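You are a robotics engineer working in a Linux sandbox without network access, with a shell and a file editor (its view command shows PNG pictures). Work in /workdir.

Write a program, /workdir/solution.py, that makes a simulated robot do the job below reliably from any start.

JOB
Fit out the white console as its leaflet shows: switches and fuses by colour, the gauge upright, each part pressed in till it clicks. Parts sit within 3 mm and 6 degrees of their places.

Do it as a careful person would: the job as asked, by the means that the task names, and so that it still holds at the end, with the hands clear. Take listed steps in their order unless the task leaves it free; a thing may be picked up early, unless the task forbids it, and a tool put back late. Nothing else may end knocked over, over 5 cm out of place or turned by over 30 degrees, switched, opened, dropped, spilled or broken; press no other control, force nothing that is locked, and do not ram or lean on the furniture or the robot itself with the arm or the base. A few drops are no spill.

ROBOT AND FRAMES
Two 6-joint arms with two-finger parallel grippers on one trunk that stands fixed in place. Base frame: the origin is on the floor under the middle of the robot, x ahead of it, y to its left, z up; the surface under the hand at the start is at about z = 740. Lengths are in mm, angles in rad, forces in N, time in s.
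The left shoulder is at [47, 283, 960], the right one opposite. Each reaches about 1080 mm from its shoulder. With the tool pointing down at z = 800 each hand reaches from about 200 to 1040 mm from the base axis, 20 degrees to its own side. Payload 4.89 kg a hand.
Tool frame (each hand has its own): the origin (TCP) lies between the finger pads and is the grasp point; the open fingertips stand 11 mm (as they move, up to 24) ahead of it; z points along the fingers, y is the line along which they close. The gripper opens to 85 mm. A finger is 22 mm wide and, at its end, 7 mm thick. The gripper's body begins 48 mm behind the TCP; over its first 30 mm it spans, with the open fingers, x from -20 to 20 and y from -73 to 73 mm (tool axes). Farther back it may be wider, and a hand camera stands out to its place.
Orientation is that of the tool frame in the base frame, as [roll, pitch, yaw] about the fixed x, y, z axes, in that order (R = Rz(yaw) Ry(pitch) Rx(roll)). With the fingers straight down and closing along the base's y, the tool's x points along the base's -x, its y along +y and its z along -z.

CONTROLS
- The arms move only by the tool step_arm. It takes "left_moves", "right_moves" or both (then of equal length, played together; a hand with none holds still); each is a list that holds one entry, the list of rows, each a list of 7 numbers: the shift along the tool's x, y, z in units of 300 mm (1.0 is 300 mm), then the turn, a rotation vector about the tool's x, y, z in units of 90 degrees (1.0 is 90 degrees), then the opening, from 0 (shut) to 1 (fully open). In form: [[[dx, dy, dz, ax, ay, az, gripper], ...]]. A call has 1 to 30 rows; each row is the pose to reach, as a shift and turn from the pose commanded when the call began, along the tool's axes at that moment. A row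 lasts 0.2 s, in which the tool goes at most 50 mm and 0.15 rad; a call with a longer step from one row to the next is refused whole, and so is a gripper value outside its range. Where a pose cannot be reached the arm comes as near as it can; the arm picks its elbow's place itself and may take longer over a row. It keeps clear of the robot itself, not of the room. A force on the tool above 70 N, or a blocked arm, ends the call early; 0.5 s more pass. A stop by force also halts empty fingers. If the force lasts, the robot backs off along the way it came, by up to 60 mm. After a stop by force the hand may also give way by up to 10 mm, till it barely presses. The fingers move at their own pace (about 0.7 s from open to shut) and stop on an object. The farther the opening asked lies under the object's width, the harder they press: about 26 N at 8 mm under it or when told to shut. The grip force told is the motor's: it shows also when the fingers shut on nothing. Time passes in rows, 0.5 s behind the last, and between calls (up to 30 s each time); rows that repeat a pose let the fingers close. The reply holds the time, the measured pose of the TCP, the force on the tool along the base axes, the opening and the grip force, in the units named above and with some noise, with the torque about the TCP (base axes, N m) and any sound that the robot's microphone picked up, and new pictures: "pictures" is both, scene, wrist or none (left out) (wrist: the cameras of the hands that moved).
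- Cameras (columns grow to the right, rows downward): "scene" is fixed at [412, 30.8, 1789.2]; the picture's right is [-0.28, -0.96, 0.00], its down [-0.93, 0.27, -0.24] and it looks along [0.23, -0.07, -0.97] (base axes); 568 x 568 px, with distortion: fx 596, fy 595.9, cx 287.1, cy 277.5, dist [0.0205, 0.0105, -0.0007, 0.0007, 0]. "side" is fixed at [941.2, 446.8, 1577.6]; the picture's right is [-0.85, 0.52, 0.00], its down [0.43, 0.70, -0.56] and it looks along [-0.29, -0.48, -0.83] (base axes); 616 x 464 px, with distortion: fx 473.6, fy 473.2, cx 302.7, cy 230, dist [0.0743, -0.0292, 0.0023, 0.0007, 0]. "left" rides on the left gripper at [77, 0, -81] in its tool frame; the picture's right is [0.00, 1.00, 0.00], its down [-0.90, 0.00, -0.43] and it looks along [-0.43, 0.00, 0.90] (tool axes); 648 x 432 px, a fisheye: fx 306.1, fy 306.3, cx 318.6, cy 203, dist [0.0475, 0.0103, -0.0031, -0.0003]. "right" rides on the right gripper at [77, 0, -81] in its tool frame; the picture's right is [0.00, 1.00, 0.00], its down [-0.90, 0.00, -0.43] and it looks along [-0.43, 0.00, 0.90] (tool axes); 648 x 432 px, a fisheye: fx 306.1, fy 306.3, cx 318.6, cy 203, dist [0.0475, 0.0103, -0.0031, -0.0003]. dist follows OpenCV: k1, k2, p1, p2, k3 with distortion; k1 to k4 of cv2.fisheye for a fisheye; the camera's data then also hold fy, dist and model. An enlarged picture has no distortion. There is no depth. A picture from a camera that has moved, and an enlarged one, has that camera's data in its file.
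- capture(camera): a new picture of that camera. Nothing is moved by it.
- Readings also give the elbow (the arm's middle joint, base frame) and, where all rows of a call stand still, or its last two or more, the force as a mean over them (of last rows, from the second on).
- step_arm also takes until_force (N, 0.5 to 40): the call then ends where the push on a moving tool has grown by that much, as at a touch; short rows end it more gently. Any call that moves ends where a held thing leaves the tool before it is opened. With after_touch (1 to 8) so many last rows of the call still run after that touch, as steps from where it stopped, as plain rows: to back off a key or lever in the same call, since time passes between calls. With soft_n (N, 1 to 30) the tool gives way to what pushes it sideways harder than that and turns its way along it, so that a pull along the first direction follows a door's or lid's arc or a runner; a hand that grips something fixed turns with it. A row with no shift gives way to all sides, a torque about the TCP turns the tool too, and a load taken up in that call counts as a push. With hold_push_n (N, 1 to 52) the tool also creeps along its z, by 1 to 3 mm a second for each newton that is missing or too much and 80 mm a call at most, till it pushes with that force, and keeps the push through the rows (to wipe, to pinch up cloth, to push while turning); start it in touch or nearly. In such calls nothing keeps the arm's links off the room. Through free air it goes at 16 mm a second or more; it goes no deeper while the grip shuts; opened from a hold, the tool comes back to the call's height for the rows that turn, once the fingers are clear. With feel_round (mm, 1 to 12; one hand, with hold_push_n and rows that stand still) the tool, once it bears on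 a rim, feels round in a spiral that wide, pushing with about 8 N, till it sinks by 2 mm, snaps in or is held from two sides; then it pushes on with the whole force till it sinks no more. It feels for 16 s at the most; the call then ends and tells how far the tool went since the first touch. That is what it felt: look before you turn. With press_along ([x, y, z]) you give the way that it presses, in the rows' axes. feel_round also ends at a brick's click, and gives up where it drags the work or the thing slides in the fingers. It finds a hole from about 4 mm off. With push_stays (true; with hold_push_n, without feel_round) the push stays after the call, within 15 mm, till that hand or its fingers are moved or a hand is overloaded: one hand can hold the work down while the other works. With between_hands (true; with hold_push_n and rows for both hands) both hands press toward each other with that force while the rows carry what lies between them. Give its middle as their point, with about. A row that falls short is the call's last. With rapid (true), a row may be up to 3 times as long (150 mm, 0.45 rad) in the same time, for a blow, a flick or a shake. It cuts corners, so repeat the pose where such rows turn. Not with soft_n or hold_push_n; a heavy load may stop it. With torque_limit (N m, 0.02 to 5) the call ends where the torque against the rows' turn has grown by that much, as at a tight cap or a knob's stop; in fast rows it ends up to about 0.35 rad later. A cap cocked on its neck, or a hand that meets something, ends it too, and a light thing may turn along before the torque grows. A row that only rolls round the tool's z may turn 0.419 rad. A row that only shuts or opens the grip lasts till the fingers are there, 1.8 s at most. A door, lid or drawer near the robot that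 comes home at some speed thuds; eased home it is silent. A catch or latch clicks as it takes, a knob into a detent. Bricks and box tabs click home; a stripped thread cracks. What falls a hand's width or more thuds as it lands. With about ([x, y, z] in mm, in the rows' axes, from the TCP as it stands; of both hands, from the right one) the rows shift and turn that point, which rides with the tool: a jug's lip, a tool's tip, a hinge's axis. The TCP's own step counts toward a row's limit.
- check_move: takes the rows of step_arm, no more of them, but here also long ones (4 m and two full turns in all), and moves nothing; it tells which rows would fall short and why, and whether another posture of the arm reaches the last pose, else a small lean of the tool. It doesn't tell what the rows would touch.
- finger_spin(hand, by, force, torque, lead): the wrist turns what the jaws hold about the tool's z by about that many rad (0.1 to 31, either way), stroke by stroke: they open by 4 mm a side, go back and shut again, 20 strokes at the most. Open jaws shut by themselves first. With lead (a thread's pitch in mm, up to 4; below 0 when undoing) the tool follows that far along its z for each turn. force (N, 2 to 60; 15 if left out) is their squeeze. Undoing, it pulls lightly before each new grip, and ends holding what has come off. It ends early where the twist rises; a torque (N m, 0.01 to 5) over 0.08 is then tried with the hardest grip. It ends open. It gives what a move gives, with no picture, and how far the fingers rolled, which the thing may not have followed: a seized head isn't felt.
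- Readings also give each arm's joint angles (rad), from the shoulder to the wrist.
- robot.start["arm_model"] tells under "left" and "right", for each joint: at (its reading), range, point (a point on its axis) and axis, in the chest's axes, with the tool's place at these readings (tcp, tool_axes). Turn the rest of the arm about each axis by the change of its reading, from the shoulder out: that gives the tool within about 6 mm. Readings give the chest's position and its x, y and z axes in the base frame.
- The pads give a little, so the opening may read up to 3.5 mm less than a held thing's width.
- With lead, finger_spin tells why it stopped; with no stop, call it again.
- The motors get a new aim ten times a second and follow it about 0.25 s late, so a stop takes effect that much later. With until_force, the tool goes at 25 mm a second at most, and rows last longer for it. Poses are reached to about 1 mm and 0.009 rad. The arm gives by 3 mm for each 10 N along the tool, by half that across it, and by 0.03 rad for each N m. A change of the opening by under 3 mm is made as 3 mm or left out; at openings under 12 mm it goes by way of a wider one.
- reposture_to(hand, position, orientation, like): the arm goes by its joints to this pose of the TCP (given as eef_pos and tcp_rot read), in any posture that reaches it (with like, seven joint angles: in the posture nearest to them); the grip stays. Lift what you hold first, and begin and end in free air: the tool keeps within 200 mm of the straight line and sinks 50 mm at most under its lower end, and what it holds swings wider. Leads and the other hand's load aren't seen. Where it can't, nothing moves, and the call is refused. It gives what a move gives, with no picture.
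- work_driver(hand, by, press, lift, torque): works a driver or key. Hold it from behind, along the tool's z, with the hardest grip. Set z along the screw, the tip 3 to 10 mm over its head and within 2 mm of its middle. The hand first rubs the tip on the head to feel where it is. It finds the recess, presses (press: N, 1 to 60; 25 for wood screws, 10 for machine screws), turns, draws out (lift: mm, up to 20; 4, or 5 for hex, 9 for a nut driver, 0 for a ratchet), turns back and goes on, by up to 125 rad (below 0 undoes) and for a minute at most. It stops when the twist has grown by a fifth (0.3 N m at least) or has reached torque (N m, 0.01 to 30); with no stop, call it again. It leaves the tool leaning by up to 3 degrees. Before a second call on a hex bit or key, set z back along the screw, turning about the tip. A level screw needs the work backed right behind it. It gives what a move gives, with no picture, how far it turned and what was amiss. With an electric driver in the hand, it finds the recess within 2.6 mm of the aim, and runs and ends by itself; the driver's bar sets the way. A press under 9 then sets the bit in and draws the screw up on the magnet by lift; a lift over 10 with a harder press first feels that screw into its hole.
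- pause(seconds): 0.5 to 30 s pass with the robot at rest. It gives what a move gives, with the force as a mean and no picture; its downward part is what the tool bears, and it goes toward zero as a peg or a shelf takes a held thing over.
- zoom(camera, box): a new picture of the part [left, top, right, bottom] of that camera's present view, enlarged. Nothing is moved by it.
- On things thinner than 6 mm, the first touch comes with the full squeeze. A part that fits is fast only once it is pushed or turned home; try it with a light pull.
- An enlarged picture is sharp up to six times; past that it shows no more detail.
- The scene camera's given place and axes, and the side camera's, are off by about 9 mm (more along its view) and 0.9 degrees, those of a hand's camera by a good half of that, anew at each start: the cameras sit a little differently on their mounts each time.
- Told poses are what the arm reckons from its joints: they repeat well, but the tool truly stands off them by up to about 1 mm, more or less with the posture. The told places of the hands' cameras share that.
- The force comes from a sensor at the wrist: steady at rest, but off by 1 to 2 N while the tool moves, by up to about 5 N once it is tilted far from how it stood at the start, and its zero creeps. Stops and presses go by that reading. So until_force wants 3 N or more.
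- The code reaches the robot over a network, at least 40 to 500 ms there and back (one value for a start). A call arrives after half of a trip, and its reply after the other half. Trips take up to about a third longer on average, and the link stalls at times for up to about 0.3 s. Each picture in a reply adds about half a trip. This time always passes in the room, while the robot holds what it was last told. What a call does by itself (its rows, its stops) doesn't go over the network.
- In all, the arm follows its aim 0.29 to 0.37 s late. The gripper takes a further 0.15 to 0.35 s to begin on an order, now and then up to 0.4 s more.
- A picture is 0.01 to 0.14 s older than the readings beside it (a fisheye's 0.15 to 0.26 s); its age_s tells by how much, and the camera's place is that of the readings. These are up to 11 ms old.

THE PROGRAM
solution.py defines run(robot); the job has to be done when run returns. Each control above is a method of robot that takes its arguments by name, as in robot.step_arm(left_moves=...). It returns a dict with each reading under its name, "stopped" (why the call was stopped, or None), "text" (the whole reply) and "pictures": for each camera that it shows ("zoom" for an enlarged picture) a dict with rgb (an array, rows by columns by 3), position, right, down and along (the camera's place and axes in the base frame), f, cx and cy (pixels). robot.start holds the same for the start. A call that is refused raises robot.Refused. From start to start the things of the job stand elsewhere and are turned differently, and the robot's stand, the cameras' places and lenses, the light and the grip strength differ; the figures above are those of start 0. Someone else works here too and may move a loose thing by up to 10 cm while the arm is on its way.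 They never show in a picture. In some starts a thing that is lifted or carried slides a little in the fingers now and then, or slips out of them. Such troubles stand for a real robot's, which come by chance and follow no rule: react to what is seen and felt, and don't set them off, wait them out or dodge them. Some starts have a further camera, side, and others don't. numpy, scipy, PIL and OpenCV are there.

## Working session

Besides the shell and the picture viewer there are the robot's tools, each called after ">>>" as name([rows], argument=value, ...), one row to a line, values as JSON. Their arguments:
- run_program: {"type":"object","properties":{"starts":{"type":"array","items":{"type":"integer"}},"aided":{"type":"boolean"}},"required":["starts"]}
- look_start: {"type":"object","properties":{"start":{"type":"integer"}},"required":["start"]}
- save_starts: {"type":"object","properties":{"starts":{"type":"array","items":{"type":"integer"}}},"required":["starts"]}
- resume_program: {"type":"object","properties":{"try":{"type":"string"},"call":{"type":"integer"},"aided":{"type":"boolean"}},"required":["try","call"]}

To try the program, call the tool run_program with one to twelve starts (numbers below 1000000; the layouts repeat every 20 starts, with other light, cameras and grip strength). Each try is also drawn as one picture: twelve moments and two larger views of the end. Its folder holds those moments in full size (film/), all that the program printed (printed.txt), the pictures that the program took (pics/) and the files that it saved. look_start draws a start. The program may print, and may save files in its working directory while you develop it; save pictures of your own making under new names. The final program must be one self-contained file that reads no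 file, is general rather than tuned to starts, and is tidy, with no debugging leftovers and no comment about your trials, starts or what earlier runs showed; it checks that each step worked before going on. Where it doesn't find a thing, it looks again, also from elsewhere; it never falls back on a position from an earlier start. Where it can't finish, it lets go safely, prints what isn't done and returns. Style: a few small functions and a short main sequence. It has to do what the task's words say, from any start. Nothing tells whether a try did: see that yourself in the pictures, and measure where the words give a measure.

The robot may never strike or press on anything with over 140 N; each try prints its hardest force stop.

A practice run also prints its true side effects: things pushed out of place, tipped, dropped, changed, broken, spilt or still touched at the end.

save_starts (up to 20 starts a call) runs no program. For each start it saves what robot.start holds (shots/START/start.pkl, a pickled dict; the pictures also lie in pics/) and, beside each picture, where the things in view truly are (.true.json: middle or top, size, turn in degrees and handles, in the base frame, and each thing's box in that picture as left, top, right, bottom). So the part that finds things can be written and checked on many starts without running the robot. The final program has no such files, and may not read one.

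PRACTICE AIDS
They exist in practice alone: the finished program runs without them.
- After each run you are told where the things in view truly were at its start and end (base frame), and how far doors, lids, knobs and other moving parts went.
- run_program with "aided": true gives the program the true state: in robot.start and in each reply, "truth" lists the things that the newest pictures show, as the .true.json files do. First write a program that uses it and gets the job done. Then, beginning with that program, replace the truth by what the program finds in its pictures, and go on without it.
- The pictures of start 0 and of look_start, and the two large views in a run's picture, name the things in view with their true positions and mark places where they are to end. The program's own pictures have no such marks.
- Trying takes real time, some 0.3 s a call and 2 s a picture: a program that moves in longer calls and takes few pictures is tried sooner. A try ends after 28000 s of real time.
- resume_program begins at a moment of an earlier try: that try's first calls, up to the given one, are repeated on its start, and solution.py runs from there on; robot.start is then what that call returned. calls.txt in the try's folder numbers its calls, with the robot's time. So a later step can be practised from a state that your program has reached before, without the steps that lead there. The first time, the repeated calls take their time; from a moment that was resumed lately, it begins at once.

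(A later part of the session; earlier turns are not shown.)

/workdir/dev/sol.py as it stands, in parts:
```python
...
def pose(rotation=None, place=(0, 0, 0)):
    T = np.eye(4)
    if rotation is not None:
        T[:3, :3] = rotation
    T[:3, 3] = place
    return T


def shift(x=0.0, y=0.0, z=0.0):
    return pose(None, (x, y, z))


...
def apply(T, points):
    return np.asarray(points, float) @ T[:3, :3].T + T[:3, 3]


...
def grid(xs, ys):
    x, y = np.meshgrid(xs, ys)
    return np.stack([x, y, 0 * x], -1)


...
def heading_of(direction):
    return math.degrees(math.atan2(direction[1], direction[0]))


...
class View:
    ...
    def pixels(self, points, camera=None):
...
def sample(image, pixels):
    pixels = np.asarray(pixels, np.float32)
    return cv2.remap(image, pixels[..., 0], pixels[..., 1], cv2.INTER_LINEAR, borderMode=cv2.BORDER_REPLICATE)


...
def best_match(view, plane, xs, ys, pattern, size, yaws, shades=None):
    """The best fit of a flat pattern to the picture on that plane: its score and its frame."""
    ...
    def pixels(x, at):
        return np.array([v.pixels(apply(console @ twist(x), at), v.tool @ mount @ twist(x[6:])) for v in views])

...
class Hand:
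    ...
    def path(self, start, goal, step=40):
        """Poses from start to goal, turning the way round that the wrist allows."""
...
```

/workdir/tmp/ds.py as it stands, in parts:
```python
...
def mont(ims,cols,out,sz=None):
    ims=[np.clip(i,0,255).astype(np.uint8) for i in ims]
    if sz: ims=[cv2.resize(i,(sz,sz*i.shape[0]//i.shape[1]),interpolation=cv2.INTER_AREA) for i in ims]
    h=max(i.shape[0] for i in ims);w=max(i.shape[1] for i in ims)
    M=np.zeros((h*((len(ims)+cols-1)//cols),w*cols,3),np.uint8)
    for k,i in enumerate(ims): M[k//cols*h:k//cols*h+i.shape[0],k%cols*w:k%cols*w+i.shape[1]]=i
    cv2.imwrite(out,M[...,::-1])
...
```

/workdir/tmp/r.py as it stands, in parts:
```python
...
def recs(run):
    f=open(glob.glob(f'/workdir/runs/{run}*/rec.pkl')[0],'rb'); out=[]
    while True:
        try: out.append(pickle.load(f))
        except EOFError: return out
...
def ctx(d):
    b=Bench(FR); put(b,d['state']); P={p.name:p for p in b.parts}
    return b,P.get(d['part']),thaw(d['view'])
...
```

```bash
cd /workdir && cat dev/p6_plan.py dev/p7_handle.py
```

```text
# ---------------------------------------------------------------- planning grips

@dataclass
class Grip:
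    hand: Hand
    pose: np.ndarray
    width: float
    opening: float
    worth: float = 0


@dataclass
class Stroke:
    hand: Hand
    start: np.ndarray
    way: np.ndarray
    worth: float


def best(options, part):
    """The option of most worth; where the part has balked, chance has a say, so as to try something else."""
    return max(options, key=lambda option: option.worth + random.gauss(0, part.balks), default=None)


def head_holds(part):
    """The poses of the tool, in the part's frame, that hold it by its head."""
    width, z = part.kind.head
    return [turn("z", a) @ shift(z=z + tip(width)) @ DOWN for a in range(0, 360, 180 if part.kind.repeat == 180 else 15)]


def seat_goal(bench, hand, part, hold):
    """The easiest pose of the tool that puts a part held so in its seat; None if none is in reach."""
    goals = [bench.console.pose @ part.seat @ turn("z", a) @ inv(hold) for a in range(0, 360, part.kind.repeat or 15)]
    goals = [T for T in goals if hand.reaches(T) and hand.reaches(shift(z=35) @ T)]
    return min(goals, key=lambda T: abs(hand.posture(T)[1]), default=None)


def with_room(hand, T, width, heights):
    """The grip with the widest opening for which the fingers have room there, or None."""
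    for margin in (5, 3.5, 2.5):
        opening = max(width + 2 * margin, 12)
        if hand.reaches(T) and heights.clearance(T, gripper_points(round(opening))) > -0.6:
            _, roll, stretch = hand.posture(T)
            return Grip(hand, T, width, opening, margin - abs(roll) - stretch / 100)


def fitting_grips(bench, part):
    """Grips from which the part gets into its seat: by its head, or across it and then from hand to hand."""
    heights, kind, grips = Heights(bench.things(part), bench.table, 1), part.kind, []
    for hand in bench.hands:
        if lie(part, part.pose) == "upright":
            grips += [with_room(hand, part.pose @ T, kind.head[0], heights) for T in head_holds(part)
                      if seat_goal(bench, hand, part, inv(T)) is not None]
        elif lies_flat(bench, part) and seat_goal(bench, hand.other, part, inv(head_holds(part)[0])) is not None:
            _, width, edge = kind.ends
            x, y, _ = apply(part.pose, (0, 0, edge))
            z = apply(part.pose, part.points)[:, 2].min() + (0 if kind is FUSE else 2) + tip(width)
            grips.append(with_room(hand, shift(x, y, z) @ tilted(heading_of(part.pose[:3, 2])) @ shift(11), width, heights))
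    return [grip for grip in grips if grip]


def lies_flat(bench, part):
    level = part.kind.repeat != 180 or abs(part.pose[2, "xy".index(part.kind.ends[0])]) < 0.08
    return lie(part, part.pose) == "lying" and level and abs(angle(part.pose[:3, 2], UP) - part.kind.rest) < 15


def unrest(part, T):
    """By how many degrees that attitude is off standing upright or lying flat."""
    standing = angle(T[:3, 2], UP)
    if part.kind.repeat != 180:
        return min(standing, abs(standing - 90))
    return min(standing, 90 - abs(90 - angle(T[:3, "yx".index(part.kind.ends[0])], UP)))


def bite(part, T, opening):
    """How well pads at that pose hold the part (1 is well), and its width and middle between them."""
    x, y, z = apply(inv(T) @ part.pose, part.filling).T
    between = (abs(x) < 11) & (z < tip(opening))
    if not between.any():
        return 0, 0, 0
    low, high = y[between].min(), y[between].max()
    sides = [between & (abs(y - end) < 1.3) for end in (low, high)]
    facing = min(x[s].max() for s in sides) - max(x[s].min() for s in sides)
    depth = min(tip(opening) - z[s].min() for s in sides)
    return min(facing / 3.5, depth / 3.5, facing * depth / 36, (high - low) - 2.5, 1), high - low, (low + high) / 2


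def approaches(bench, point, headings):
    """Hands and tool poses, straight or leaning, with the lowest of the fingertips' edges on the point."""
    for hand, heading, lean in itertools.product(bench.hands, headings, (0, 12, -12, 24, -24)):
        T = shift(*point) @ tilted(heading, lean) @ shift(7 * np.sign(lean), 0, -tip(0))
        T = T if hand.reaches(T) else hand.leaned(T, point)
        if hand.reaches(T) and angle(T[:3, 2], -UP) < 26:
            _, roll, stretch = hand.posture(T)
            yield hand, T, -stretch / 200 - abs(roll) / 3 - angle(T[:3, 2], -UP) / 10


def lifting_grips(bench, part):
    """Any grips that lift the part."""
    heights, grips = Heights(bench.things(part), bench.table, 1), []
    axes = part.pose[:3, :2 if part.kind is FUSE else 3].T
    headings = [heading_of(axis) + t for axis in axes if abs(axis[2]) < 0.6 for t in (90, -90)]
    if part.kind.repeat != 180:
        headings = range(0, 360, 30) if abs(part.pose[2, 2]) > 0.9 else [heading_of(part.pose[:3, 2]) + t for t in (0, 180)]
    point = np.r_[part.centre[:2], apply(part.pose, part.points)[:, 2].max() - 27]
    for (hand, T, ease), offset in itertools.product(approaches(bench, point, headings), (0, 4, -4, 8, -8, 12, -12)):
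        T = shift(*offset * unit(T[:3, 0] * (1, 1, 0))) @ T
        _, width, middle = bite(part, T, 20)
        for margin in (4, 2):
            opening, at = max(width + 2 * margin, 12), T @ shift(y=middle)
            at = shift(z=max(0, (0 if part.kind is FUSE else 2) - heights.clearance(at, gripper_points(round(opening))))) @ at
            hold, held, _ = bite(part, at, opening)
            if hold > 0.5 and hand.reaches(at):
                rest = min(unrest(part, tilted(0, lean) @ inv(at) @ part.pose) for lean in (-24, 0, 24, 62))
                grips.append(Grip(hand, at, held, opening, ease + 8 * hold + margin / 2 - abs(offset) / 8 - rest / 10))
    return grips


def strokes(bench, part):
    """Ways to draw the part into the open with shut fingertips on it."""
    heights, body = Heights(bench.things(part), bench.table - 10, 0), apply(part.pose, part.filling)
    top = np.r_[body[body[:, 2] > np.median(body[:, 2]), :2].mean(0), body[:, 2].max()]
    core = part.centre + (body - part.centre) * (0.75, 0.75, 1) + UP
    ways = np.array([far * turn("z", a)[:3, 0] for a in range(0, 360, 15) for far in (20, 45)])
    shares, found = (0.25, 0.5, 0.75, 1), []
    gains = np.minimum(bench.room(part.centre + ways, part), 50) - ways[:, 0] / 5
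    gains += np.random.normal(0, 4 * part.balks, len(ways))
    ways = [(gain, way) for gain, way in zip(gains, ways) if all(heights.clearance(shift(*way * t), core) > 0 for t in shares)]
    ways, tips = sorted(ways, key=lambda w: -w[0])[:8], gripper_points(1)
    touches = [(2 * ease - math.hypot(x, y) / 2, hand, T @ shift(x, y))
               for hand, T, ease in approaches(bench, top, range(0, 360, 30))
               for x in (0, 4, -4, 8, -8) for y in (0, 3, -3, 6, -6)]
    for ease, hand, T in sorted(touches, key=lambda t: -t[0]):
        T = shift(z=top[2] - apply(T, tips)[:, 2].min()) @ T
        for gain, way in ways if len(found) < 40 and heights.clearance(T, tips) > 0 else ():
            if all(heights.clearance(shift(*way * t) @ T, tips) > 0 for t in shares) and hand.reaches(shift(*way) @ T):
                found.append(Stroke(hand, T, way, gain / 4 + ease))
                break
    return found


# ---------------------------------------------------------------- handling the parts

def inspect(bench, hand, part):
    """Look at a loose part closely from two sides, and settle its pose."""
    things, point = bench.things(part), part.centre
    heights, corners, views = Heights(bench.things(), bench.table, 8), apply(part.pose, part.filling[::7]), []
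    bearing = math.degrees(hand.posture(shift(*point) @ DOWN)[0])

    def worth(T):
        eye = (T @ hand.mount)[:3, 3]
        seen = np.mean(first_met(things, eye, unit(corners - eye))[1] > norm(corners - eye, axis=1) - 1)
        return seen - abs(hand.posture(T)[1] - hand.posture(hand.aim)[1]) / 12 - angle(T[:3, 2], -UP) / 100

    bench.park(hand.other)
    hand.opening = 60
    for slant in (2, 30):
        stances = [hand.stance(point, bearing + a, slant, d) for a in range(-135, 136, 45) for d in (195, 240)]
        stances = [T for T in stances if hand.reaches(T) and heights.clearance(T, gripper_points(60)) > 12]
        if stances:
            bench.travel(hand, max(stances, key=worth))
            views.append(hand.look(point, 65))
    found = search(part, views, things, bench.table, bench.within)
    poses = [part.pose] + [T for _, T in found[:4]]
    seat = bench.console.pose @ part.seat
    if norm((part.pose - seat)[:2, 3]) < 30:
        poses += [seat @ shift(z=z) for z in (1.5, part.kind.stem - 2.5)]
    match, seen = settle(part, poses, [v.lenient() for v in views], things, bench.table)
    log("   inspect", round(match, 2), len(views))
    if match < 0.55:
        part.pose, part.last_seen = None, point
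        raise Setback("it is not where it was seen")
    part.pose = seen
    part.balks = part.balks + 1 if norm(part.centre - part.last_seen) < 8 else 0
    part.last_seen = part.centre


def close_on(hand, part, grip):
    hand.grip(0)
    if not max(grip.width - 5, grip.width / 2) < hand.gap < grip.width + 3:
        raise Setback(f"the fingers stopped at {hand.gap:.1f} mm instead of {grip.width:.1f} mm")
    x, _, z = (inv(hand.pose) @ grip.pose)[:3, 3]
    hand.load, hand.hold, hand.width = part, shift(x, 0, z) @ inv(grip.pose) @ part.pose, hand.gap


def take(bench, part, grip):
    """Pick the part up from where it rests, after a last look from right above it."""
    hand, things = grip.hand, bench.things(part)
    bench.park(hand.other)
    hand.opening = grip.opening
    bench.travel(hand, shift(z=55) @ grip.pose)
    view = hand.look(part.centre, 45).lenient()
    seen = refine(part, part.pose, [view], things, ON_TOP)
    if quality(part, seen, [view], things) < 0.4:
        raise Setback("it is no longer where it was")
    grip.pose, part.pose = seen @ inv(part.pose) @ grip.pose, seen
    if norm((grip.pose - hand.aim)[:2, 3]) > 1.5:
        hand.move(shift(z=40) @ grip.pose)
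    lands = part.kind is FUSE and lie(part, part.pose) != "upright"
    hand.feel(shift(z=-2 * lands) @ grip.pose, 7)
    if hand.pose[2, 3] > grip.pose[2, 3] + (1.8 if lands else 3):
        raise Setback("the fingers met something on the way down")
    close_on(hand, part, grip)


def check_hold(bench, hand, view):
    """See how the part sits in the fingers; tells whether the view bears that out."""
    part, things = hand.load, bench.things(hand.load)
    if abs(hand.gap - hand.width) > max(1.5, hand.width / 10):
        raise Setback("it has slipped in the fingers")
    seen = refine(part, part.pose, [view], things, IN_HAND, turn("z", heading_of(hand.pose[:3, 1]) - 90)[:3, :3])
    if quality(part, seen, [view], things) < 0.2:
        return False
    part.pose, hand.hold = seen, inv(hand.pose) @ seen
    return True


def over_spot(hand, spot, T):
    """The tool's pose, turned like T, with the held part's middle on the spot."""
    return shift(*spot - apply(T @ hand.hold, hand.load.middle)) @ T


def hand_over(bench, giver):
    """Offer the part's head to the other hand, and let that take it."""
    taker, part = giver.other, giver.load
    width, heights = part.kind.head[0], Heights(bench.things(part), bench.table + 25, 8)
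    offer = over_spot(giver, bench.free_spots(part, 1)[0] + 60 * UP, tilted(-90 * giver.side, -angle(giver.hold[:3, 2], -UP) / 2))
    holds = [T for T in head_holds(part) if seat_goal(bench, taker, part, inv(T)) is not None]
    if part.kind.repeat != 180:
        holds = [T for T in holds if abs((giver.hold @ T)[1, 1]) < 0.15]
    holds = [T for T in holds if taker.reaches(offer @ giver.hold @ T)]
    if not holds:
        raise Setback("the other hand cannot take it")
    hold = max(holds, key=lambda T: (offer @ giver.hold @ T)[:3, 0] @ (-0.5, 0, 1))
    room = min(heights.clearance(offer, gripper_points(40)), heights.clearance(offer @ giver.hold @ hold, gripper_points(50)))
    bench.travel(giver, shift(z=max(0, 12 - room)) @ offer)
    check_hold(bench, giver, giver.look(part.centre, 45).lenient())
    taker.opening, views = width + 10, []
    bench.travel(taker, part.pose @ hold @ shift(-60, 0, -110))
    for back in (shift(-60, 0, -50), shift(0, 0, -35)):
        taker.move(part.pose @ hold @ back)
        views.append(taker.look(part.centre, 40).lenient())
    seen = refine(part, part.pose, views, bench.things(part), ON_OFFER)
    if quality(part, seen, views, bench.things(part)) < 0.5:
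        raise Setback("the other hand does not see it where it should be")
    grip = Grip(taker, seen @ hold, width, taker.opening)
    if taker.feel(grip.pose, 5):
        raise Setback("the other hand met something on its way to it")
    part.pose = seen
    close_on(taker, part, grip)
    giver.load = None
    giver.grip(giver.gap + 12)
    giver.move(giver.aim @ shift(z=-60))
    bench.park(giver)
    return taker


def seat_shift(bench, part, view):
    """How far the part's seat is seen to be off the place where it was reckoned."""
    holes = [s for s in bench.console.solids if s.paint == "black" and norm(s.points.mean(0)[:2] - part.seat[:2, 3]) < 70]
    mark = part.host or Thing(holes, bench.console.pose)
    seen = refine(mark, mark.pose, [view], bench.things(mark), IN_SEAT, reaches=(2.5, 1.5, 1))
    return seen @ inv(mark.pose)


def press(hand, goal, stem):
    """Feel for the seat and press the held part in; tells whether it went into the hole."""
    hand.snapped = False
    hand.move(shift(z=stem + 4) @ goal)
    hand.push(shift(z=-3) @ goal, 5, stem + 7)
    log("   first stop", (hand.pose - goal)[:3, 3], hand.force)
    for on_rim in (hand.pose[2, 3] > goal[2, 3] + stem - 1.2, True):
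        if on_rim:
            hand.send([hand.aim] * 3, hold_push_n=12, feel_round=4)
            log("   round", (hand.pose - goal)[:3, 3])
            if hand.pose[2, 3] > goal[2, 3] + stem - 2:
                return False
        hand.push(shift(z=goal[2, 3] - hand.aim[2, 3] - 13) @ hand.aim, 35, 20)
        log("   press", (hand.pose - goal)[:3, 3], hand.force, hand.snapped)
        if hand.snapped:
            break
    return hand.snapped or hand.pose[2, 3] < goal[2, 3] + stem / 3


def press_home(bench, hand, part):
    """Push on the head of a part that stands in its seat, till it clicks or is found to be home."""
    top = apply(bench.console.pose @ part.seat, (0, 0, part.kind.height - (3 if part.kind is ROCKER else 0)))
    goal = min((shift(*top + tip(0) * UP) @ tilted(heading) for heading in (90, -90)), key=lambda T: abs(hand.posture(T)[1]))
    goal = goal if hand.reaches(goal) else hand.leaned(goal, top)
    hand.opening, hand.snapped = 0, False
    bench.travel(hand, shift(z=part.kind.stem + 8) @ goal)
    hand.push(shift(z=-12) @ goal, 35, 25)
    proud = hand.tip_height() - top[2]
    log("   top press", proud, hand.snapped, hand.force)
    hand.move(shift(z=45) @ goal)
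    if not (hand.snapped or proud < 0.8):
        raise Setback("it does not click")


def aim_at_seat(bench, hand):
    goal = seat_goal(bench, hand, hand.load, hand.hold)
    if goal is None:
        raise Setback("its seat is out of reach as it is held")
    return goal


def insert(bench, hand):
    """Set the held part in its seat, press it in till it clicks, and let go."""
    part, stem = hand.load, hand.load.kind.stem
    bench.travel(hand, shift(z=stem + 14) @ aim_at_seat(bench, hand))
    view = hand.look(part.centre, 70).lenient()
    if not check_hold(bench, hand, view):
        raise Setback("it has shifted in the fingers")
    goal = seat_shift(bench, part, view) @ aim_at_seat(bench, hand)
    if not press(hand, goal, stem):
        raise Setback("it does not go into its seat")
    part.pose, hand.load = goal @ hand.hold, None
    hand.ease()
    hand.grip(max(hand.gap + 9, 13))
    hand.move(shift(z=45) @ goal)
    if not hand.snapped:
        press_home(bench, hand, part)


def put_down(bench, hand):
    """Lay the held part on a free spot, tipped over if it would else be upside down or on end."""
    part, heights = hand.load, Heights(bench.things(hand.load), bench.table - 20, 6)
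    turns = [tilted(heading, lean) for heading in range(0, 360, 30) for lean in (0, 12, -12, 24, -24)]
    turns += [tilted(90 * hand.side, lean) for lean in (43, 62)]
    points = np.concatenate([gripper_points(round(hand.gap)), apply(hand.hold, part.points)])
    poses = [over_spot(hand, spot, T) for spot in bench.free_spots(part, 3) for T in turns]
    poses = [shift(z=bench.table - apply(T, points)[:, 2].min()) @ T for T in poses]

    def worth(T):
        room = min(heights.clearance(T, gripper_points(round(hand.gap) + 9)), 5)
        head_away = min((T @ hand.hold)[0, 2] + 0.2, 0)
        return (room + 30 * hand.reaches(T) - abs(hand.posture(T)[1]) + 4 * head_away
                - max(unrest(part, T @ hand.hold), 10) / 4 - angle(T[:3, 2], -UP) / 20)

    goal = max(poses, key=worth)
    bench.travel(hand, shift(z=30) @ goal)
    hand.feel(shift(z=-5) @ goal, 16)
    hand.load = None
    hand.grip(hand.gap + 9)
    hand.move(shift(z=15) @ hand.aim @ shift(z=-45))


def drag(bench, part, stroke):
    """Draw the part along with the fingertips on it."""
    hand = stroke.hand
    bench.park(hand.other)
    hand.opening = 0
    bench.travel(hand, shift(z=20) @ stroke.start)
    hand.feel(shift(z=-6) @ stroke.start, 14)
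    end = shift(*stroke.way) @ hand.aim
    hand.send([hand.aim] * 3 + hand.path(hand.aim, end, 4) + [end] * 2, hold_push_n=4 + min(part.balks, 4))
    part.pose = shift(*(hand.pose - stroke.start)[:2, 3]) @ part.pose
    hand.move(shift(z=40) @ hand.aim)
```

```bash
cd /workdir && cat dev/p8_main.py dev/p9_log.py dev/h.py dev/t2.py dev/build.sh dev/release.sh; cat tmp/r.py tmp/ed.py tmp/a7.py tmp/ins2.py
```

```text
# ---------------------------------------------------------------- the job

ROUNDS, GOES = 3, 4


def nearer_hands(bench, point):
    return sorted(bench.hands, key=lambda hand: -hand.side * point[1])


def look_for(bench, part, point):
    """Look for a part, first on the side of the point, then all over and from other places."""
    near, far = nearer_hands(bench, point)
    for hand, aside in ((near, 0), (far, 0), (near, 90), (far, -90), (near, -90), (far, 90)):
        survey(bench, [hand], aside)
        if part.pose is not None:
            return
    raise Setback("it is nowhere to be seen")


def relocate(bench, part):
    """Bring a part to where the fingers have room: lift it, or else drag it. Tells whether there was a way."""
    grip = best(lifting_grips(bench, part), part)
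    stroke = best(strokes(bench, part), part) if grip is None or part.balks % 2 else None
    if stroke:
        log("   drag", lie(part, part.pose), stroke.hand.name, stroke.start[:3, 2], stroke.way)
        drag(bench, part, stroke)
    elif grip:
        log("   relocate", lie(part, part.pose), grip.hand.name, round(grip.width, 1), round(grip.worth, 1), grip.pose[:3, 2])
        take(bench, part, grip)
        put_down(bench, grip.hand)
    return bool(stroke or grip)


def make_room(bench, part):
    """Move the part into the open, or else a loose part that is in its way."""
    near = [p for p in bench.parts if not p.fitted and p.pose is not None and norm(p.centre - part.centre) < 70]
    for other in sorted(near, key=lambda p: norm(p.centre - part.centre)):
        if other is not part:
            inspect(bench, nearer_hands(bench, other.centre)[0], other)
        if relocate(bench, other):
            return
    raise Setback("the fingers have no room round it")


def stands_in_seat(bench, part):
    off = inv(bench.console.pose @ part.seat) @ part.pose
    turned = abs(math.remainder(heading_of(off[:3, 0]), part.kind.repeat or 1))
    return norm(off[:2, 3]) < 2.5 and off[2, 3] < part.kind.stem - 1 and angle(off[:3, 2], UP) < 8 and turned < 5


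def fit(bench, part):
    """One go at a part: fit it, or else bring it to where it can be taken."""
    if part.pose is None:
        look_for(bench, part, part.last_seen)
    grip = best(fitting_grips(bench, part), part)
    hand = grip.hand if grip else nearer_hands(bench, part.centre)[0]
    inspect(bench, hand, part)
    grip = best(fitting_grips(bench, part), part)
    if stands_in_seat(bench, part):
        press_home(bench, hand, part)
    elif grip is None or part.balks % 2:
        return make_room(bench, part)
    else:
        upright = lie(part, part.pose) == "upright"
        take(bench, part, grip)
        insert(bench, grip.hand if upright else hand_over(bench, grip.hand))
    part.fitted = True


def withdraw(bench, hand):
    """Lay down what the hand still holds, or else open it and draw it back."""
    hand.aim = hand.pose
    hand.send([hand.aim] * 3)
    if hand.load and hand.gap > 0.5:
        return put_down(bench, hand)
    part, hand.load = hand.load, None
    if part:
        part.pose = shift(z=-Heights(bench.things(part), bench.table, 0).clearance(part.pose, part.points)) @ part.pose
    if hand.opening == 0 and hand.gap > 0.5:
        hand.grip(hand.gap + 8)
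    if hand.pose[2, 3] < 950:
        hand.move(hand.aim @ shift(z=-45))


def recover(bench):
    """After a setback, bring both hands back empty, the empty one first."""
    for hand in sorted(bench.hands, key=lambda h: h.load is not None):
        for _ in range(3):
            try:
                withdraw(bench, hand)
                bench.park(hand)
                break
            except (Setback, bench.robot.Refused) as setback:
                print(f"{hand.name} hand: {setback}")


def attempt(bench, name, action, subject):
    """Carry out an action and tell whether it worked; after a setback, say why and bring the hands back."""
    try:
        action(bench, subject)
        return True
    except (Setback, bench.robot.Refused) as setback:
        print(f"{name}: {setback}")
        recover(bench)
        return False


def work_through(bench, step):
    """Fit the parts of one step; a part that keeps giving trouble waits behind the others."""
    for _, part, _ in itertools.product(range(ROUNDS), step, range(GOES)):
        if not part.fitted and (part.host is None or part.host.fitted):
            attempt(bench, part.name, fit, part)


def run(robot):
    bench = Bench(robot)
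    if any(attempt(bench, "getting ready", get_ready, distance) for distance in (205, 235, 265)):
        for step in bench.steps:
            work_through(bench, step)
    recover(bench)
    missing = [part.name for part in bench.parts if not part.fitted]
    print("Not done: " + ", ".join(missing) if missing else "All parts are fitted.")


def log(*a):
    import h
    h.log(*a)
"""dev harness"""
import sys,pickle,time,traceback,types,copy,os; sys.path.insert(0,'/workdir/dev')
import sol
from sol import *
np.set_printoptions(precision=2, suppress=True, linewidth=200)
def tname(p):
    n=p.name
    return {'white gauge':'volt gauge','black outlet':'black power outlet','red key':'red battery key','blue cap':'blue dust cap'}.get(n,n+' switch' if 'rocker' in n else n)
LOG=open('log.txt','w')
def log(*a): print(*a,file=LOG,flush=True)
class Rob:
    def __init__(s,r): s._r=r; s.start=r.start; s.Refused=r.Refused; s.n=0; s.truth={}; s.clock=0; s.bench=None; s.drop=0; s.rng=np.random.default_rng()
    def __getattr__(s,k):
        if k.startswith('_'): raise AttributeError(k)
        f=getattr(s._r,k)
        def g(**a):
            s.n+=1; side=next((x for x in('left','right') if x+'_moves' in a),None); H=side and s.bench and s.bench.hands[side=='right']
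            if H and H.load and len(a)==1 and len(a[side+'_moves'][0])>4 and s.rng.random()<s.drop:
                rows=a[side+'_moves'][0]; i=s.rng.integers(0,len(rows)-2); rows=[list(x) for x in rows[:i+4]]
                for x in rows[i:]: x[6]=(H.gap+9)/85
                f(**{side+'_moves':[rows]}); s.n+=1; r=dict(f(**{side+'_moves':[[[0]*7]]})); r['stopped']='the held thing left the tool'
                log('   DROP',H.load.name,r[side+'_eef_pos']); return r
            r=f(**a); s.clock=r.get('clock',s.clock)
            for t in r.get('truth') or []: s.truth[t['name']]=t
            if k=='step_arm':
                snd=[l for l in r['text'].split('\n') if l.startswith('heard') and l!='heard: snap']
                if snd or r['stopped'] and 'as much as was asked' not in r['stopped']: log(f'      [{s.n}] {s.clock}','' if 'as much as was asked' in str(r['stopped']) else r['stopped'],snd)
            return r
        return g
class FixedView(View):
    camera=None
def freeze(v):
    p={k:x for k,x in v.picture.items()}; p['rgb']=cv2.imencode('.jpg',np.asarray(p['rgb']),[1,95])[1]
    return dict(pic=p,camera=v.camera,white=v.hand.white,tool=v.tool,grippers=[(g.pose,round(np.ptp(g.solids[0].points[:,1])*0+2*abs(g.solids[0].points[:,1]).min())) for g in v.grippers])
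def thaw(d):
    v=FixedView.__new__(FixedView); p=dict(d['pic']); p['rgb']=cv2.imdecode(p['rgb'],1)
    v.picture=p; v.rgb=p['rgb'].astype(np.float32); v.hand=types.SimpleNamespace(white=d['white']); v.camera=d['camera']; v.tool=d['tool']; v.maps={}; v.glare=0.0
    v.grippers=[Thing(gripper_shape(g),T) for T,g in d['grippers']]; return v
def state(b): return dict(console=b.console.pose,rack=b.rack.pose,leaflet=b.leaflet.pose,table=b.table,parts={p.name:(p.pose,p.fitted) for p in b.parts})
REC=[]
def record(bench):
    look0=Hand.look
    def look(self,*a,**k):
        v=look0(self,*a,**k); fr=sys._getframe(1).f_code.co_name
        if fr not in('calibrate',):
            l=sys._getframe(1).f_locals; p=l.get('part') or self.load
            d=dict(fn=fr,n=bench.robot.n,part=p and p.name,hand=self.name,load=self.load and self.load.name,state=state(bench),view=freeze(v),truth=copy.copy(bench.robot.truth))
            t=p and bench.robot.truth.get(tname(p))
            if t and fr in('insert','hand_over') and self.load:
                e=(np.array(t['centre'])-p.centre)@self.pose[:3,:3]; a=t['tilt']-angle(p.pose[:3,2],UP)
                if norm(e)>2 or abs(a)>2.5: log('   OFF',fr,'tool xyz',e,'tilt',round(a,1))
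            with open('rec.pkl','ab') as f: pickle.dump(d,f)
        return v
    Hand.look=look
    q0=sol.quality
    def qq(*a,**k):
        q=q0(*a,**k); fr=sys._getframe(1).f_code.co_name
        if fr not in('search','settle','survey','worth','<genexpr>') and a[0].pose is not None and (q<.6 or norm(apply(a[1],a[0].middle)-a[0].centre)>1.2): log(f'   [{bench.robot.n}] q',fr,a[0].name,round(q,2),untwist(inv(a[0].pose@shift(*a[0].middle))@a[1]@shift(*a[0].middle)))
        return q
    sol.quality=qq
def save(bench,name,say=1):
    r=bench.robot
    d=dict(n=r.n,state=state(bench),hands=[{k:v for k,v in vars(h).items() if k not in('robot','other','load')}|{'load':h.load and h.load.name} for h in bench.hands])
    pickle.dump(d,open(name,'wb')); say and log('saved',name,'at call',r.n)
def restore(robot,name):
    d=pickle.load(open(name,'rb')); st=robot.start
    robot.start=pickle.load(open('/workdir/shots/0/start.pkl','rb'))
    b=Bench(robot); robot.start=st; robot.n=d['n']; put(b,d['state']); P={p.name:p for p in b.parts}
    for h,v in zip(b.hands,d['hands']): vars(h).update(v); h.load=P.get(h.load)
    return b
def put(b,s):
    b.console.pose,b.rack.pose,b.leaflet.pose,b.table=s['console'],s['rack'],s['leaflet'],s['table']
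    for p in b.parts: p.pose,p.fitted=s['parts'][p.name]
import sys; sys.path.insert(0,'/workdir/dev')
import h
from h import *
DROP=0
def run(robot):
    robot=Rob(robot); t0=time.time()
    g0,f0,i0=sol.get_ready,sol.fit,sol.insert
    def get_ready(b,d): robot.bench=b; robot.drop=DROP; g0(b,d); save(b,'ready.pkl'); record(b); log('missing',[p.name for p in b.parts if p.pose is None])
    def fit(b,p):
        save(b,f'c{robot.n}.pkl',0); log(f'[{robot.n}] t={robot.clock} {p.name}',p.pose is not None and (lie(p,p.pose),p.centre))
        try: f0(b,p)
        except Setback as e: log('   SETBACK',robot.n,e); raise
        except Exception: log(traceback.format_exc()); raise
    n0=sol.inspect
    def inspect(b,hand,p):
        try: n0(b,hand,p)
        finally:
            t=robot.truth.get(tname(p))
            if t and (p.pose is None or norm(p.centre-t['centre'])>3 or abs(angle(p.pose[:3,2],UP)-t['tilt'])>6): log('   WRONG',robot.n,p.pose is not None and (p.centre,round(angle(p.pose[:3,2],UP))),'true',t['centre'],t['tilt'],t['yaw'])
    sol.inspect=inspect
    sol.get_ready,sol.fit=get_ready,fit
    sol.run(robot); print(round(time.time()-t0))
#!/bin/bash
cd /workdir; export LC_ALL=C; cat dev/p[0-9]*.py > dev/sol.py
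#!/bin/bash
cd /workdir; dev/build.sh; export LC_ALL=C
cat dev/p[0-8]*.py | grep -v '^ *log(' > dev/final.py
python -m py_compile dev/final.py && cp dev/final.py solution.py; wc -l solution.py; grep -n 'log(\|open(\|pickle\|truth' solution.py
import sys,glob,os; sys.path.insert(0,'/workdir/dev'); os.chdir('/workdir/tmp')
from h import *
from ds import mont
def recs(run):
    f=open(glob.glob(f'/workdir/runs/{run}*/rec.pkl')[0],'rb'); out=[]
    while True:
        try: out.append(pickle.load(f))
        except EOFError: return out
class FR:
    start=pickle.load(open('/workdir/shots/0/start.pkl','rb'))
def ctx(d):
    b=Bench(FR); put(b,d['state']); P={p.name:p for p in b.parts}
    return b,P.get(d['part']),thaw(d['view'])
def draw(v,p,T,col=(255,0,0),things=None,im=None,k=1):
    im=np.clip(v.rgb,0,255).astype(np.uint8).copy() if im is None else im
    pts,_,_=outline(p,T,v,things or [])
    for u in v.pixels(apply(T,pts)): cv2.circle(im,tuple((u*8).astype(int).tolist()),12,col,-1,shift=3)
    return im
def sub(f,a,b,n=1):
    f='/workdir/dev/'+f; s=open(f).read(); assert a in s,(f,a); open(f,'w').write(s.replace(a,b,n))
def cut(f,a,b,new):
    f='/workdir/dev/'+f; s=open(f).read(); i=s.index(a); j=s.index(b,i) if b else len(s); open(f,'w').write(s[:i]+new+s[j:])
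from r import *
import sol,json
ims=[]
for f in sorted(glob.glob('/workdir/runs/01[1237]_*/ready.pkl')):
    run=f.split('/')[-2]; D=pickle.load(open(f,'rb')); b=Bench(FR); put(b,D['state'])
    pic=sorted(glob.glob(f.replace('ready.pkl','pics/*zoom*.png')))[14]
    P=json.load(open(pic.replace('.png','.json'))); P['rgb']=cv2.imread(pic)[...,::-1]
    v=FixedView(P); v.camera=told_place(P); v.hand=types.SimpleNamespace(white=D['hands'][0]['white'])
    old=b.leaflet.pose; sc=[]
    m0=sol.best_match
    def m(*a,**k): r=m0(*a,**k); sc.append(round(r[0],2)); return r
    sol.best_match=m; locate_fixtures(b,v); sol.best_match=m0
    print(run,sc,untwist(inv(b.console.pose)@b.leaflet.pose)[[0,1,5]],untwist(inv(b.console.pose)@old)[[0,1,5]])
    im=np.clip(v.rgb,0,255).astype(np.uint8).copy()
    for so in b.leaflet.solids[:13:4]: cv2.polylines(im,[cv2.convexHull(v.pixels(apply(b.leaflet.pose,so.points)).astype(np.int32))],True,(255,0,0),2)
    ims.append(im)
mont(ims,6,'a7.png',260)
from r import *
for run in sys.argv[2:]:
    R=[d for d in recs(run) if d['fn']=='inspect' and sys.argv[1] in d['part']]; k=0;cnt=0
    while k<len(R):
        G=[R[k]]+([R[k+1]] if k+1<len(R) and R[k+1]['n']-R[k]['n']<=3 and R[k+1]['part']==R[k]['part'] else []); k+=len(G)
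        b,p,_=ctx(G[0]); t=G[-1]['truth'].get(tname(p))
        if not t or norm(p.centre-t['centre'])>45: continue
        views=[thaw(d['view']) for d in G]; things=b.things(p)
        found=search(p,views,things,b.table,b.within)
        q,S=settle(p,[p.pose]+[T for _,T in found[:4]],[v.lenient() for v in views],things,b.table); cnt+=1
        e=apply(S,p.middle)-t['centre']; s=sunk(p,S,things,b.table)
        if q<.75 or norm(e)>2.5 or abs(angle(S[:3,2],UP)-t['tilt'])>5 or s>1.5: print(run,G[-1]['n'],p.name,round(q,2),'err',e,'tilt',round(angle(S[:3,2],UP)),t['tilt'],'sunk',round(s,1),flush=True)
    print(run,cnt)
```

```bash
cd /workdir && ls runs/020_start74 && cat runs/020_start74/printed.txt && ls runs/020_start74/pics | wc -l && ls runs/020_start74/pics | head -8 && head -5 runs/020_start74/calls.txt | cut -c1-300 && wc -l runs/020_start74/calls.txt; cat dev/../tmp/ds.py | head -40
```

```text
calls.txt
film
film.png
pics
printed.txt
solution.py
All parts are fitted.
230
000_left.json
000_left.png
000_right.json
000_right.png
000_scene.json
000_scene.png
000_side.json
000_side.png
1 4.5 s step_arm
2 6.9 s step_arm
3 8.2 s step_arm
4 10.9 s step_arm
5 14.3 s step_arm
466 runs/020_start74/calls.txt
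import sys,pickle,glob,types
sys.path.insert(0,'/workdir/dev')
from sol import *
np.set_printoptions(precision=2, suppress=True, linewidth=200)
def load(s):
    d=pickle.load(open(glob.glob(f'/workdir/runs/00[67]_start{s}/data.pkl')[0],'rb'))
    H={n:types.SimpleNamespace(name=n,console=c,mount=m,white=w,side=1 if n=='left' else -1) for n,(c,m,w) in d['hands'].items()}
    for n,h in H.items():
        h.other=H['left' if n=='right' else 'right']
        h.gripper=(lambda h=h: Thing(gripper_shape(round(h.gap)),h.pose))
    def mk(v):
        p=dict(v['pic']);p['rgb']=cv2.imdecode(p['rgb'],1);h=H[v['hand']];h.pose=v['tool'];h.gap=v['gap'];h.other.pose=shift(430,-430*h.side,1000)@DOWN;h.other.gap=85
        V=View(p,h);V.name=v.get('name');return V
    for k in('cal','survey','close'): d[k]=[mk(v) for v in d[k]]
    d['H']=H; d['T']={t['name']:t for t in d['truth']}
    return d
STARTS=[21,23,25,26,27,29,31,32,34,35,37,38]
def mont(ims,cols,out,sz=None):
    ims=[np.clip(i,0,255).astype(np.uint8) for i in ims]
    if sz: ims=[cv2.resize(i,(sz,sz*i.shape[0]//i.shape[1]),interpolation=cv2.INTER_AREA) for i in ims]
    h=max(i.shape[0] for i in ims);w=max(i.shape[1] for i in ims)
    M=np.zeros((h*((len(ims)+cols-1)//cols),w*cols,3),np.uint8)
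    for k,i in enumerate(ims): M[k//cols*h:k//cols*h+i.shape[0],k%cols*w:k%cols*w+i.shape[1]]=i
    cv2.imwrite(out,M[...,::-1])
KINDS={'fuse':FUSE,'rocker':ROCKER,'gauge':GAUGE,'outlet':OUTLET,'horn':HORN,'battery switch':BATTERY,'key':KEY,'cap':CAP}
def kind_of(n):
    k=[v for w,v in KINDS.items() if w in n][0]
    c=n.split()[0]; return k,('white' if c=='volt' else c)
def truth_poses(t):
    k,c=kind_of(t['name']); B=shift(*t['centre'])@turn('z',t['yaw']); h=shift(z=-k.height/2)
    if t['tilt']<3: return [B@h]
    if k is ROCKER: return [B@turn('y',s*t['tilt'])@h for s in(1,-1)]
    return [B@turn('x',s*t['tilt'])@h for s in(1,-1)]
def render(solids,T,v):
    eye=apply(inv(T),v.camera[:3,3]); lab=np.full(v.rgb.shape[:2],-1,np.int16)
    for i in sorted(range(len(solids)),key=lambda i:-abs(solids[i].points[:,2].mean()-eye[2])):
        u=v.pixels(apply(T,solids[i].points)); cv2.fillConvexPoly(lab,cv2.convexHull((u*8).astype(np.int32)),i,shift=3)
    return lab

def tname(p):
```

```bash
cd /workdir && cat > tmp/g1.py <<'E'
from r import *
import json
fs=sorted(glob.glob('/workdir/runs/020_start74/pics/*zoom*.png'))
print(len(fs),[os.path.basename(f) for f in fs[-45:]])
ims=[]
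for f in fs[-30:-12]:
    im=cv2.imread(f)[...,::-1].copy(); cv2.putText(im,os.path.basename(f)[:8],(5,25),0,0.9,(255,0,0),2); ims.append(im)
mont(ims,6,'g1.png',300)
E
python tmp/g1.py
```

```text
111 ['307_zoom.png', '309_zoom.png', '311_zoom.png', '315_zoom.png', '325_zoom.png', '327_zoom.png', '330_zoom.png', '336_zoom.png', '340_zoom.png', '342_zoom.png', '350_zoom.png', '361_zoom.png', '363_zoom.png', '365_zoom.png', '371_zoom.png', '374_zoom.png', '376_zoom.png', '384_zoom.png', '393_zoom.png', '395_zoom.png', '397_zoom.png', '402_zoom.png', '411_zoom.png', '413_zoom.png', '415_zoom.png', '419_zoom.png', '428_zoom.png', '430_zoom.png', '432_zoom.png', '436_zoom.png', '445_zoom.png', '447_zoom.png', '449_zoom.png', '454_zoom.png', '463_zoom.png', '465_zoom.png', '467_zoom.png', '472_zoom.png', '477_zoom.png', '479_zoom.png', '487_zoom.png', '497_zoom.png', '499_zoom.png', '502_zoom.png', '507_zoom.png']
```

View /workdir/tmp/g1.png

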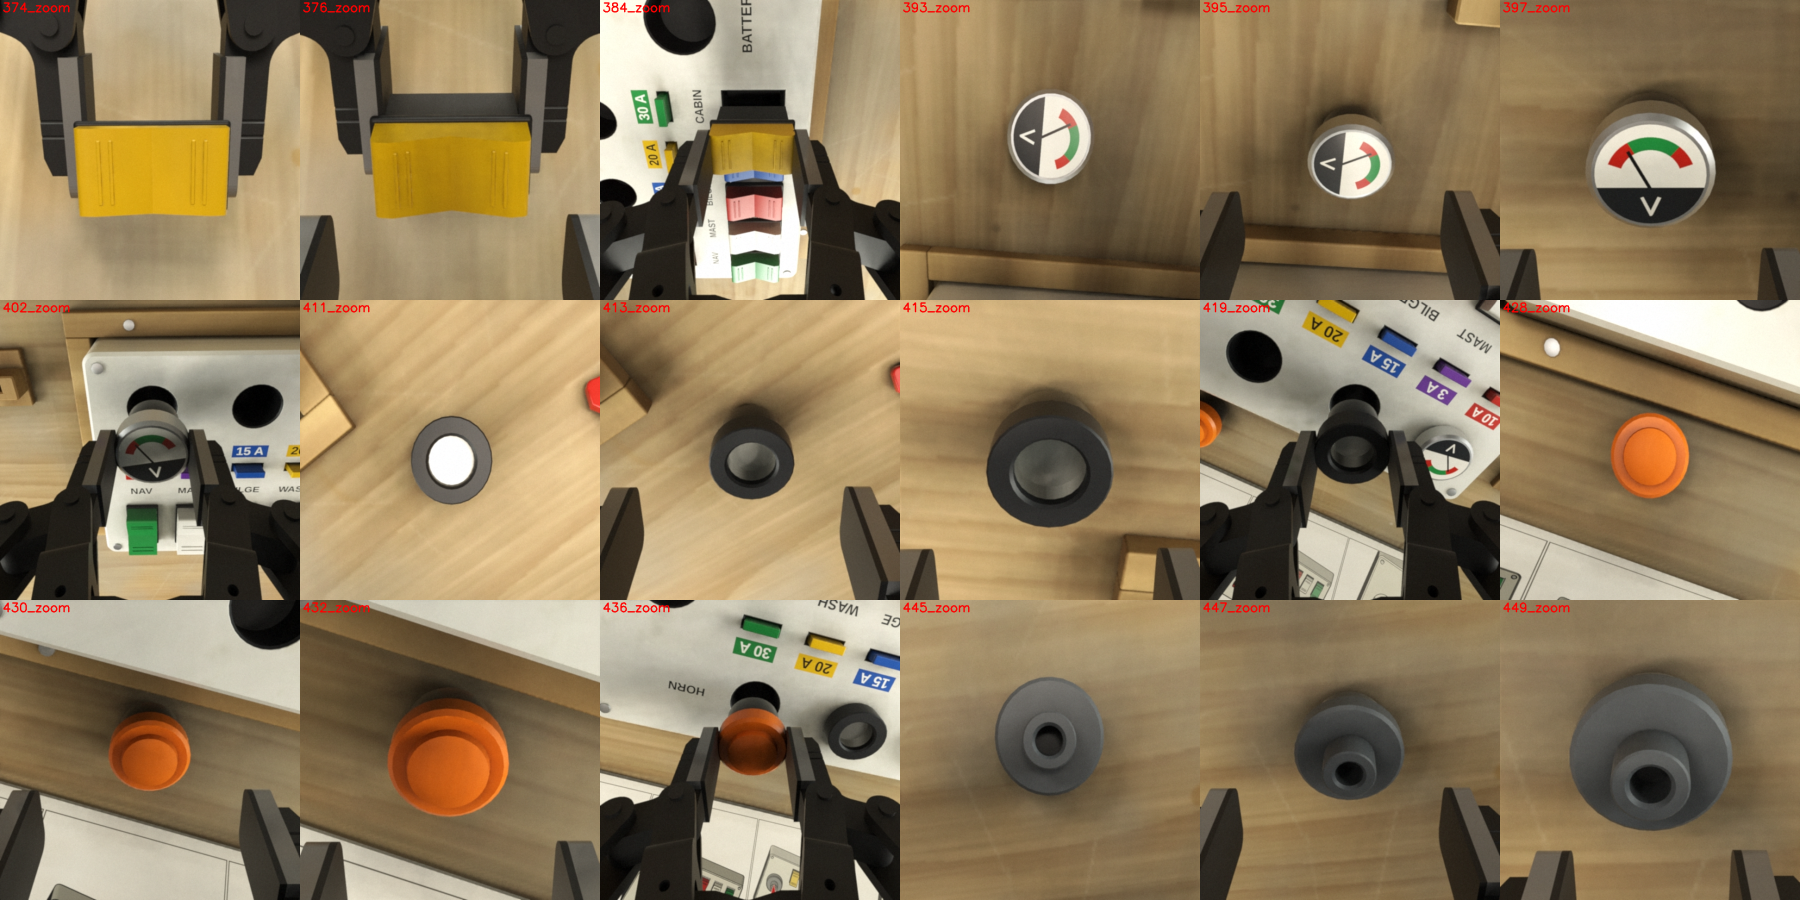

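```bash
cd /workdir && cat > tmp/g2.py <<'E'
from r import *
def dial_pattern(x,y):
    r=np.hypot(x,y+1); band=(r>8.8)&(r<12.8)&(abs(np.arctan2(x,y+1))<math.radians(70))
    return (y>-4.1)&~band, np.hypot(x,y)<14.5
def read_dial(part,T,view):
    span=np.arange(-18,18.1,0.4)
    face=T@shift(z=part.kind.height)
    for yaws in (range(0,360,6),np.arange(-5,5.1,0.5)):
        score,face=best_match(view,face,span,span,dial_pattern,14.8,yaws)
    return score,face
if __name__=='__main__':
  ims=[]
  for f in sorted(glob.glob('/workdir/runs/01[1-9]_*/rec.pkl')):
    run=f.split('/')[-2]
    R=[d for d in recs(run) if d['part']=='white gauge' and d['fn'] in('inspect','take','insert','hand_over')]
    out=[]
    for d in R:
        b,p,v=ctx(d); t=d['truth'].get('volt gauge')
        if not t or p.pose is None or p.pose[2,2]<.9: continue
        t0=time.time(); s,face=read_dial(p,p.pose,v); dt=time.time()-t0
        e=math.remainder(heading_of(face[:3,0])-t['yaw'],360); e0=math.remainder(heading_of(p.pose[:3,0])-t['yaw'],360)
        out.append(f"{d['fn'][:4]} {s:.2f} {e:5.1f} ({e0:5.1f})")
        if d['fn']=='insert':
            sp=np.arange(-20,20,.25); ims.append(sample(v.rgb,v.pixels(apply(face,grid(sp,-sp)))))
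    print(run,' | '.join(out),round(dt,2),flush=True)
  mont(ims,8,'g2.png')
E
python tmp/g2.py
```

```text
011_start20 insp 0.89   0.5 (  0.5) | insp 0.90   0.5 (  0.5) | take 0.90  -0.5 (  0.5) 0.24
012_start21 insp 0.90   1.3 (  0.3) | insp 0.90   0.3 (  0.3) | take 0.89   0.4 (  0.4) | inse 0.91   0.9 ( -0.1) 0.25
012_start35 insp 0.91   0.1 (  0.1) | insp 0.90  -0.9 (  0.1) | take 0.91  -0.2 ( -0.2) | inse 0.83  -1.1 ( -0.1) 0.25
012_start38 insp 0.48 -179.4 ( -0.4) | insp 0.85  -0.4 ( -0.4) | take 0.89  -0.4 ( -0.4) | inse 0.69  -1.4 ( -0.4) 0.27
013_start23 insp 0.90  -0.9 ( -0.4) | insp 0.93  -0.4 ( -0.4) | take 0.92  -0.5 ( -0.5) | inse 0.80  -0.9 (  0.1) 0.26
013_start31 insp 0.91  -0.1 ( -0.1) | insp 0.92  -0.1 ( -0.1) | take 0.91  -0.0 ( -0.0) | insp 0.89  -0.0 ( -0.0) | insp 0.92  -0.0 ( -0.0) | take 0.91  -0.3 ( -0.3) | inse 0.82  -1.2 ( -0.2) 0.25
013_start32 insp 0.91   0.0 (  0.0) | insp 0.91   0.0 (  0.0) | take 0.92   0.1 (  0.1) | inse 0.83   0.0 (  0.0) 0.35
013_start34 insp 0.91   0.4 ( -0.1) | insp 0.92   0.9 ( -0.1) | take 0.92   1.1 (  0.1) | inse 0.76  -1.2 ( -0.2) 0.29
013_start35 insp 0.90   0.2 (  0.2) | insp 0.90  -0.3 (  0.2) | take 0.91  -0.2 ( -0.2) | inse 0.81   0.1 (  3.1) 0.26
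013_start38 insp 0.48 179.8 ( -0.2) | insp 0.85  -0.2 ( -0.2) | take 0.89  -0.7 ( -0.2) | inse 0.71  -1.3 ( -0.3) 0.26
017_start42 insp 0.92   0.2 (  0.2) | insp 0.91   0.2 (  0.2) | take 0.91   0.1 (  0.1) | inse 0.84  -1.0 ( -0.0) 0.25
017_start44 insp 0.83   0.5 ( -0.5) | insp 0.89  -0.5 ( -0.5) | take 0.90  -1.3 ( -0.3) | inse 0.80  -0.4 ( -0.4) 0.24
017_start45 insp 0.90  -0.1 ( -0.1) | insp 0.90  -1.1 ( -0.1) | take 0.90  -0.6 ( -0.1) | insp 0.70  -0.7 (  4.8) | insp 0.89   0.8 (  4.8) | take 0.90   1.3 (  0.3) | inse 0.73  -0.8 (  0.2) 0.24
017_start46 insp 0.91   0.8 ( -0.2) | insp 0.92  -0.2 ( -0.2) | take 0.90   0.0 (  0.0) | insp 0.47 175.2 (  2.2) | insp 0.48 -124.8 (  2.2) | take 0.91   1.0 (  0.5) | inse 0.92   0.2 (  0.2) 0.24
017_start47 insp 0.92   0.1 (  0.1) | insp 0.92   0.1 (  0.1) | take 0.91   0.2 (  0.2) | inse 0.79  -0.9 (  0.1) 0.25
017_start48 insp 0.90  -1.0 ( -0.5) | insp 0.91  -1.0 ( -0.5) | take 0.91  -0.1 ( -0.6) | inse 0.91  -0.7 ( -0.7) 0.26
018_start48  0.26
019_start49 insp 0.90   0.2 (  1.7) | insp 0.91   0.2 (  1.7) | take 0.89  -0.8 (  0.2) | insp 0.39 135.3 ( -5.7) | insp 0.54  55.3 ( -5.7) | insp 0.80   1.0 ( -0.0) | insp 0.89  -0.5 ( -0.0) | take 0.89  -0.1 ( -0.1) | inse 0.92  -0.2 ( -0.2) 0.26
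019_start50 insp 0.91  -1.0 ( -0.0) | insp 0.91  -0.0 ( -0.0) | take 0.91   0.3 ( -0.2) | inse 0.77  -0.1 ( -0.1) 0.25
019_start53 insp 0.92   0.3 (  0.3) | insp 0.92   0.8 (  0.3) | take 0.91   0.5 (  0.5) | inse 0.78  -0.1 (  0.4) 0.29
019_start56 insp 0.71  -1.6 ( -0.6) | insp 0.85  -1.1 ( -0.6) | take 0.91  -0.4 ( -0.4) | inse 0.91   0.0 (  0.0) 0.28
019_start57 insp 0.68   3.6 ( -0.4) | insp 0.87   0.6 ( -0.4) | take 0.92  -0.6 ( -1.6) | inse 0.94   1.0 (  1.0) 0.26
019_start59 insp 0.90  -0.7 (  0.3) | insp 0.90   0.3 (  0.3) | take 0.89   0.1 (  0.1) | inse 0.82  -1.1 ( -0.1) 0.27
```

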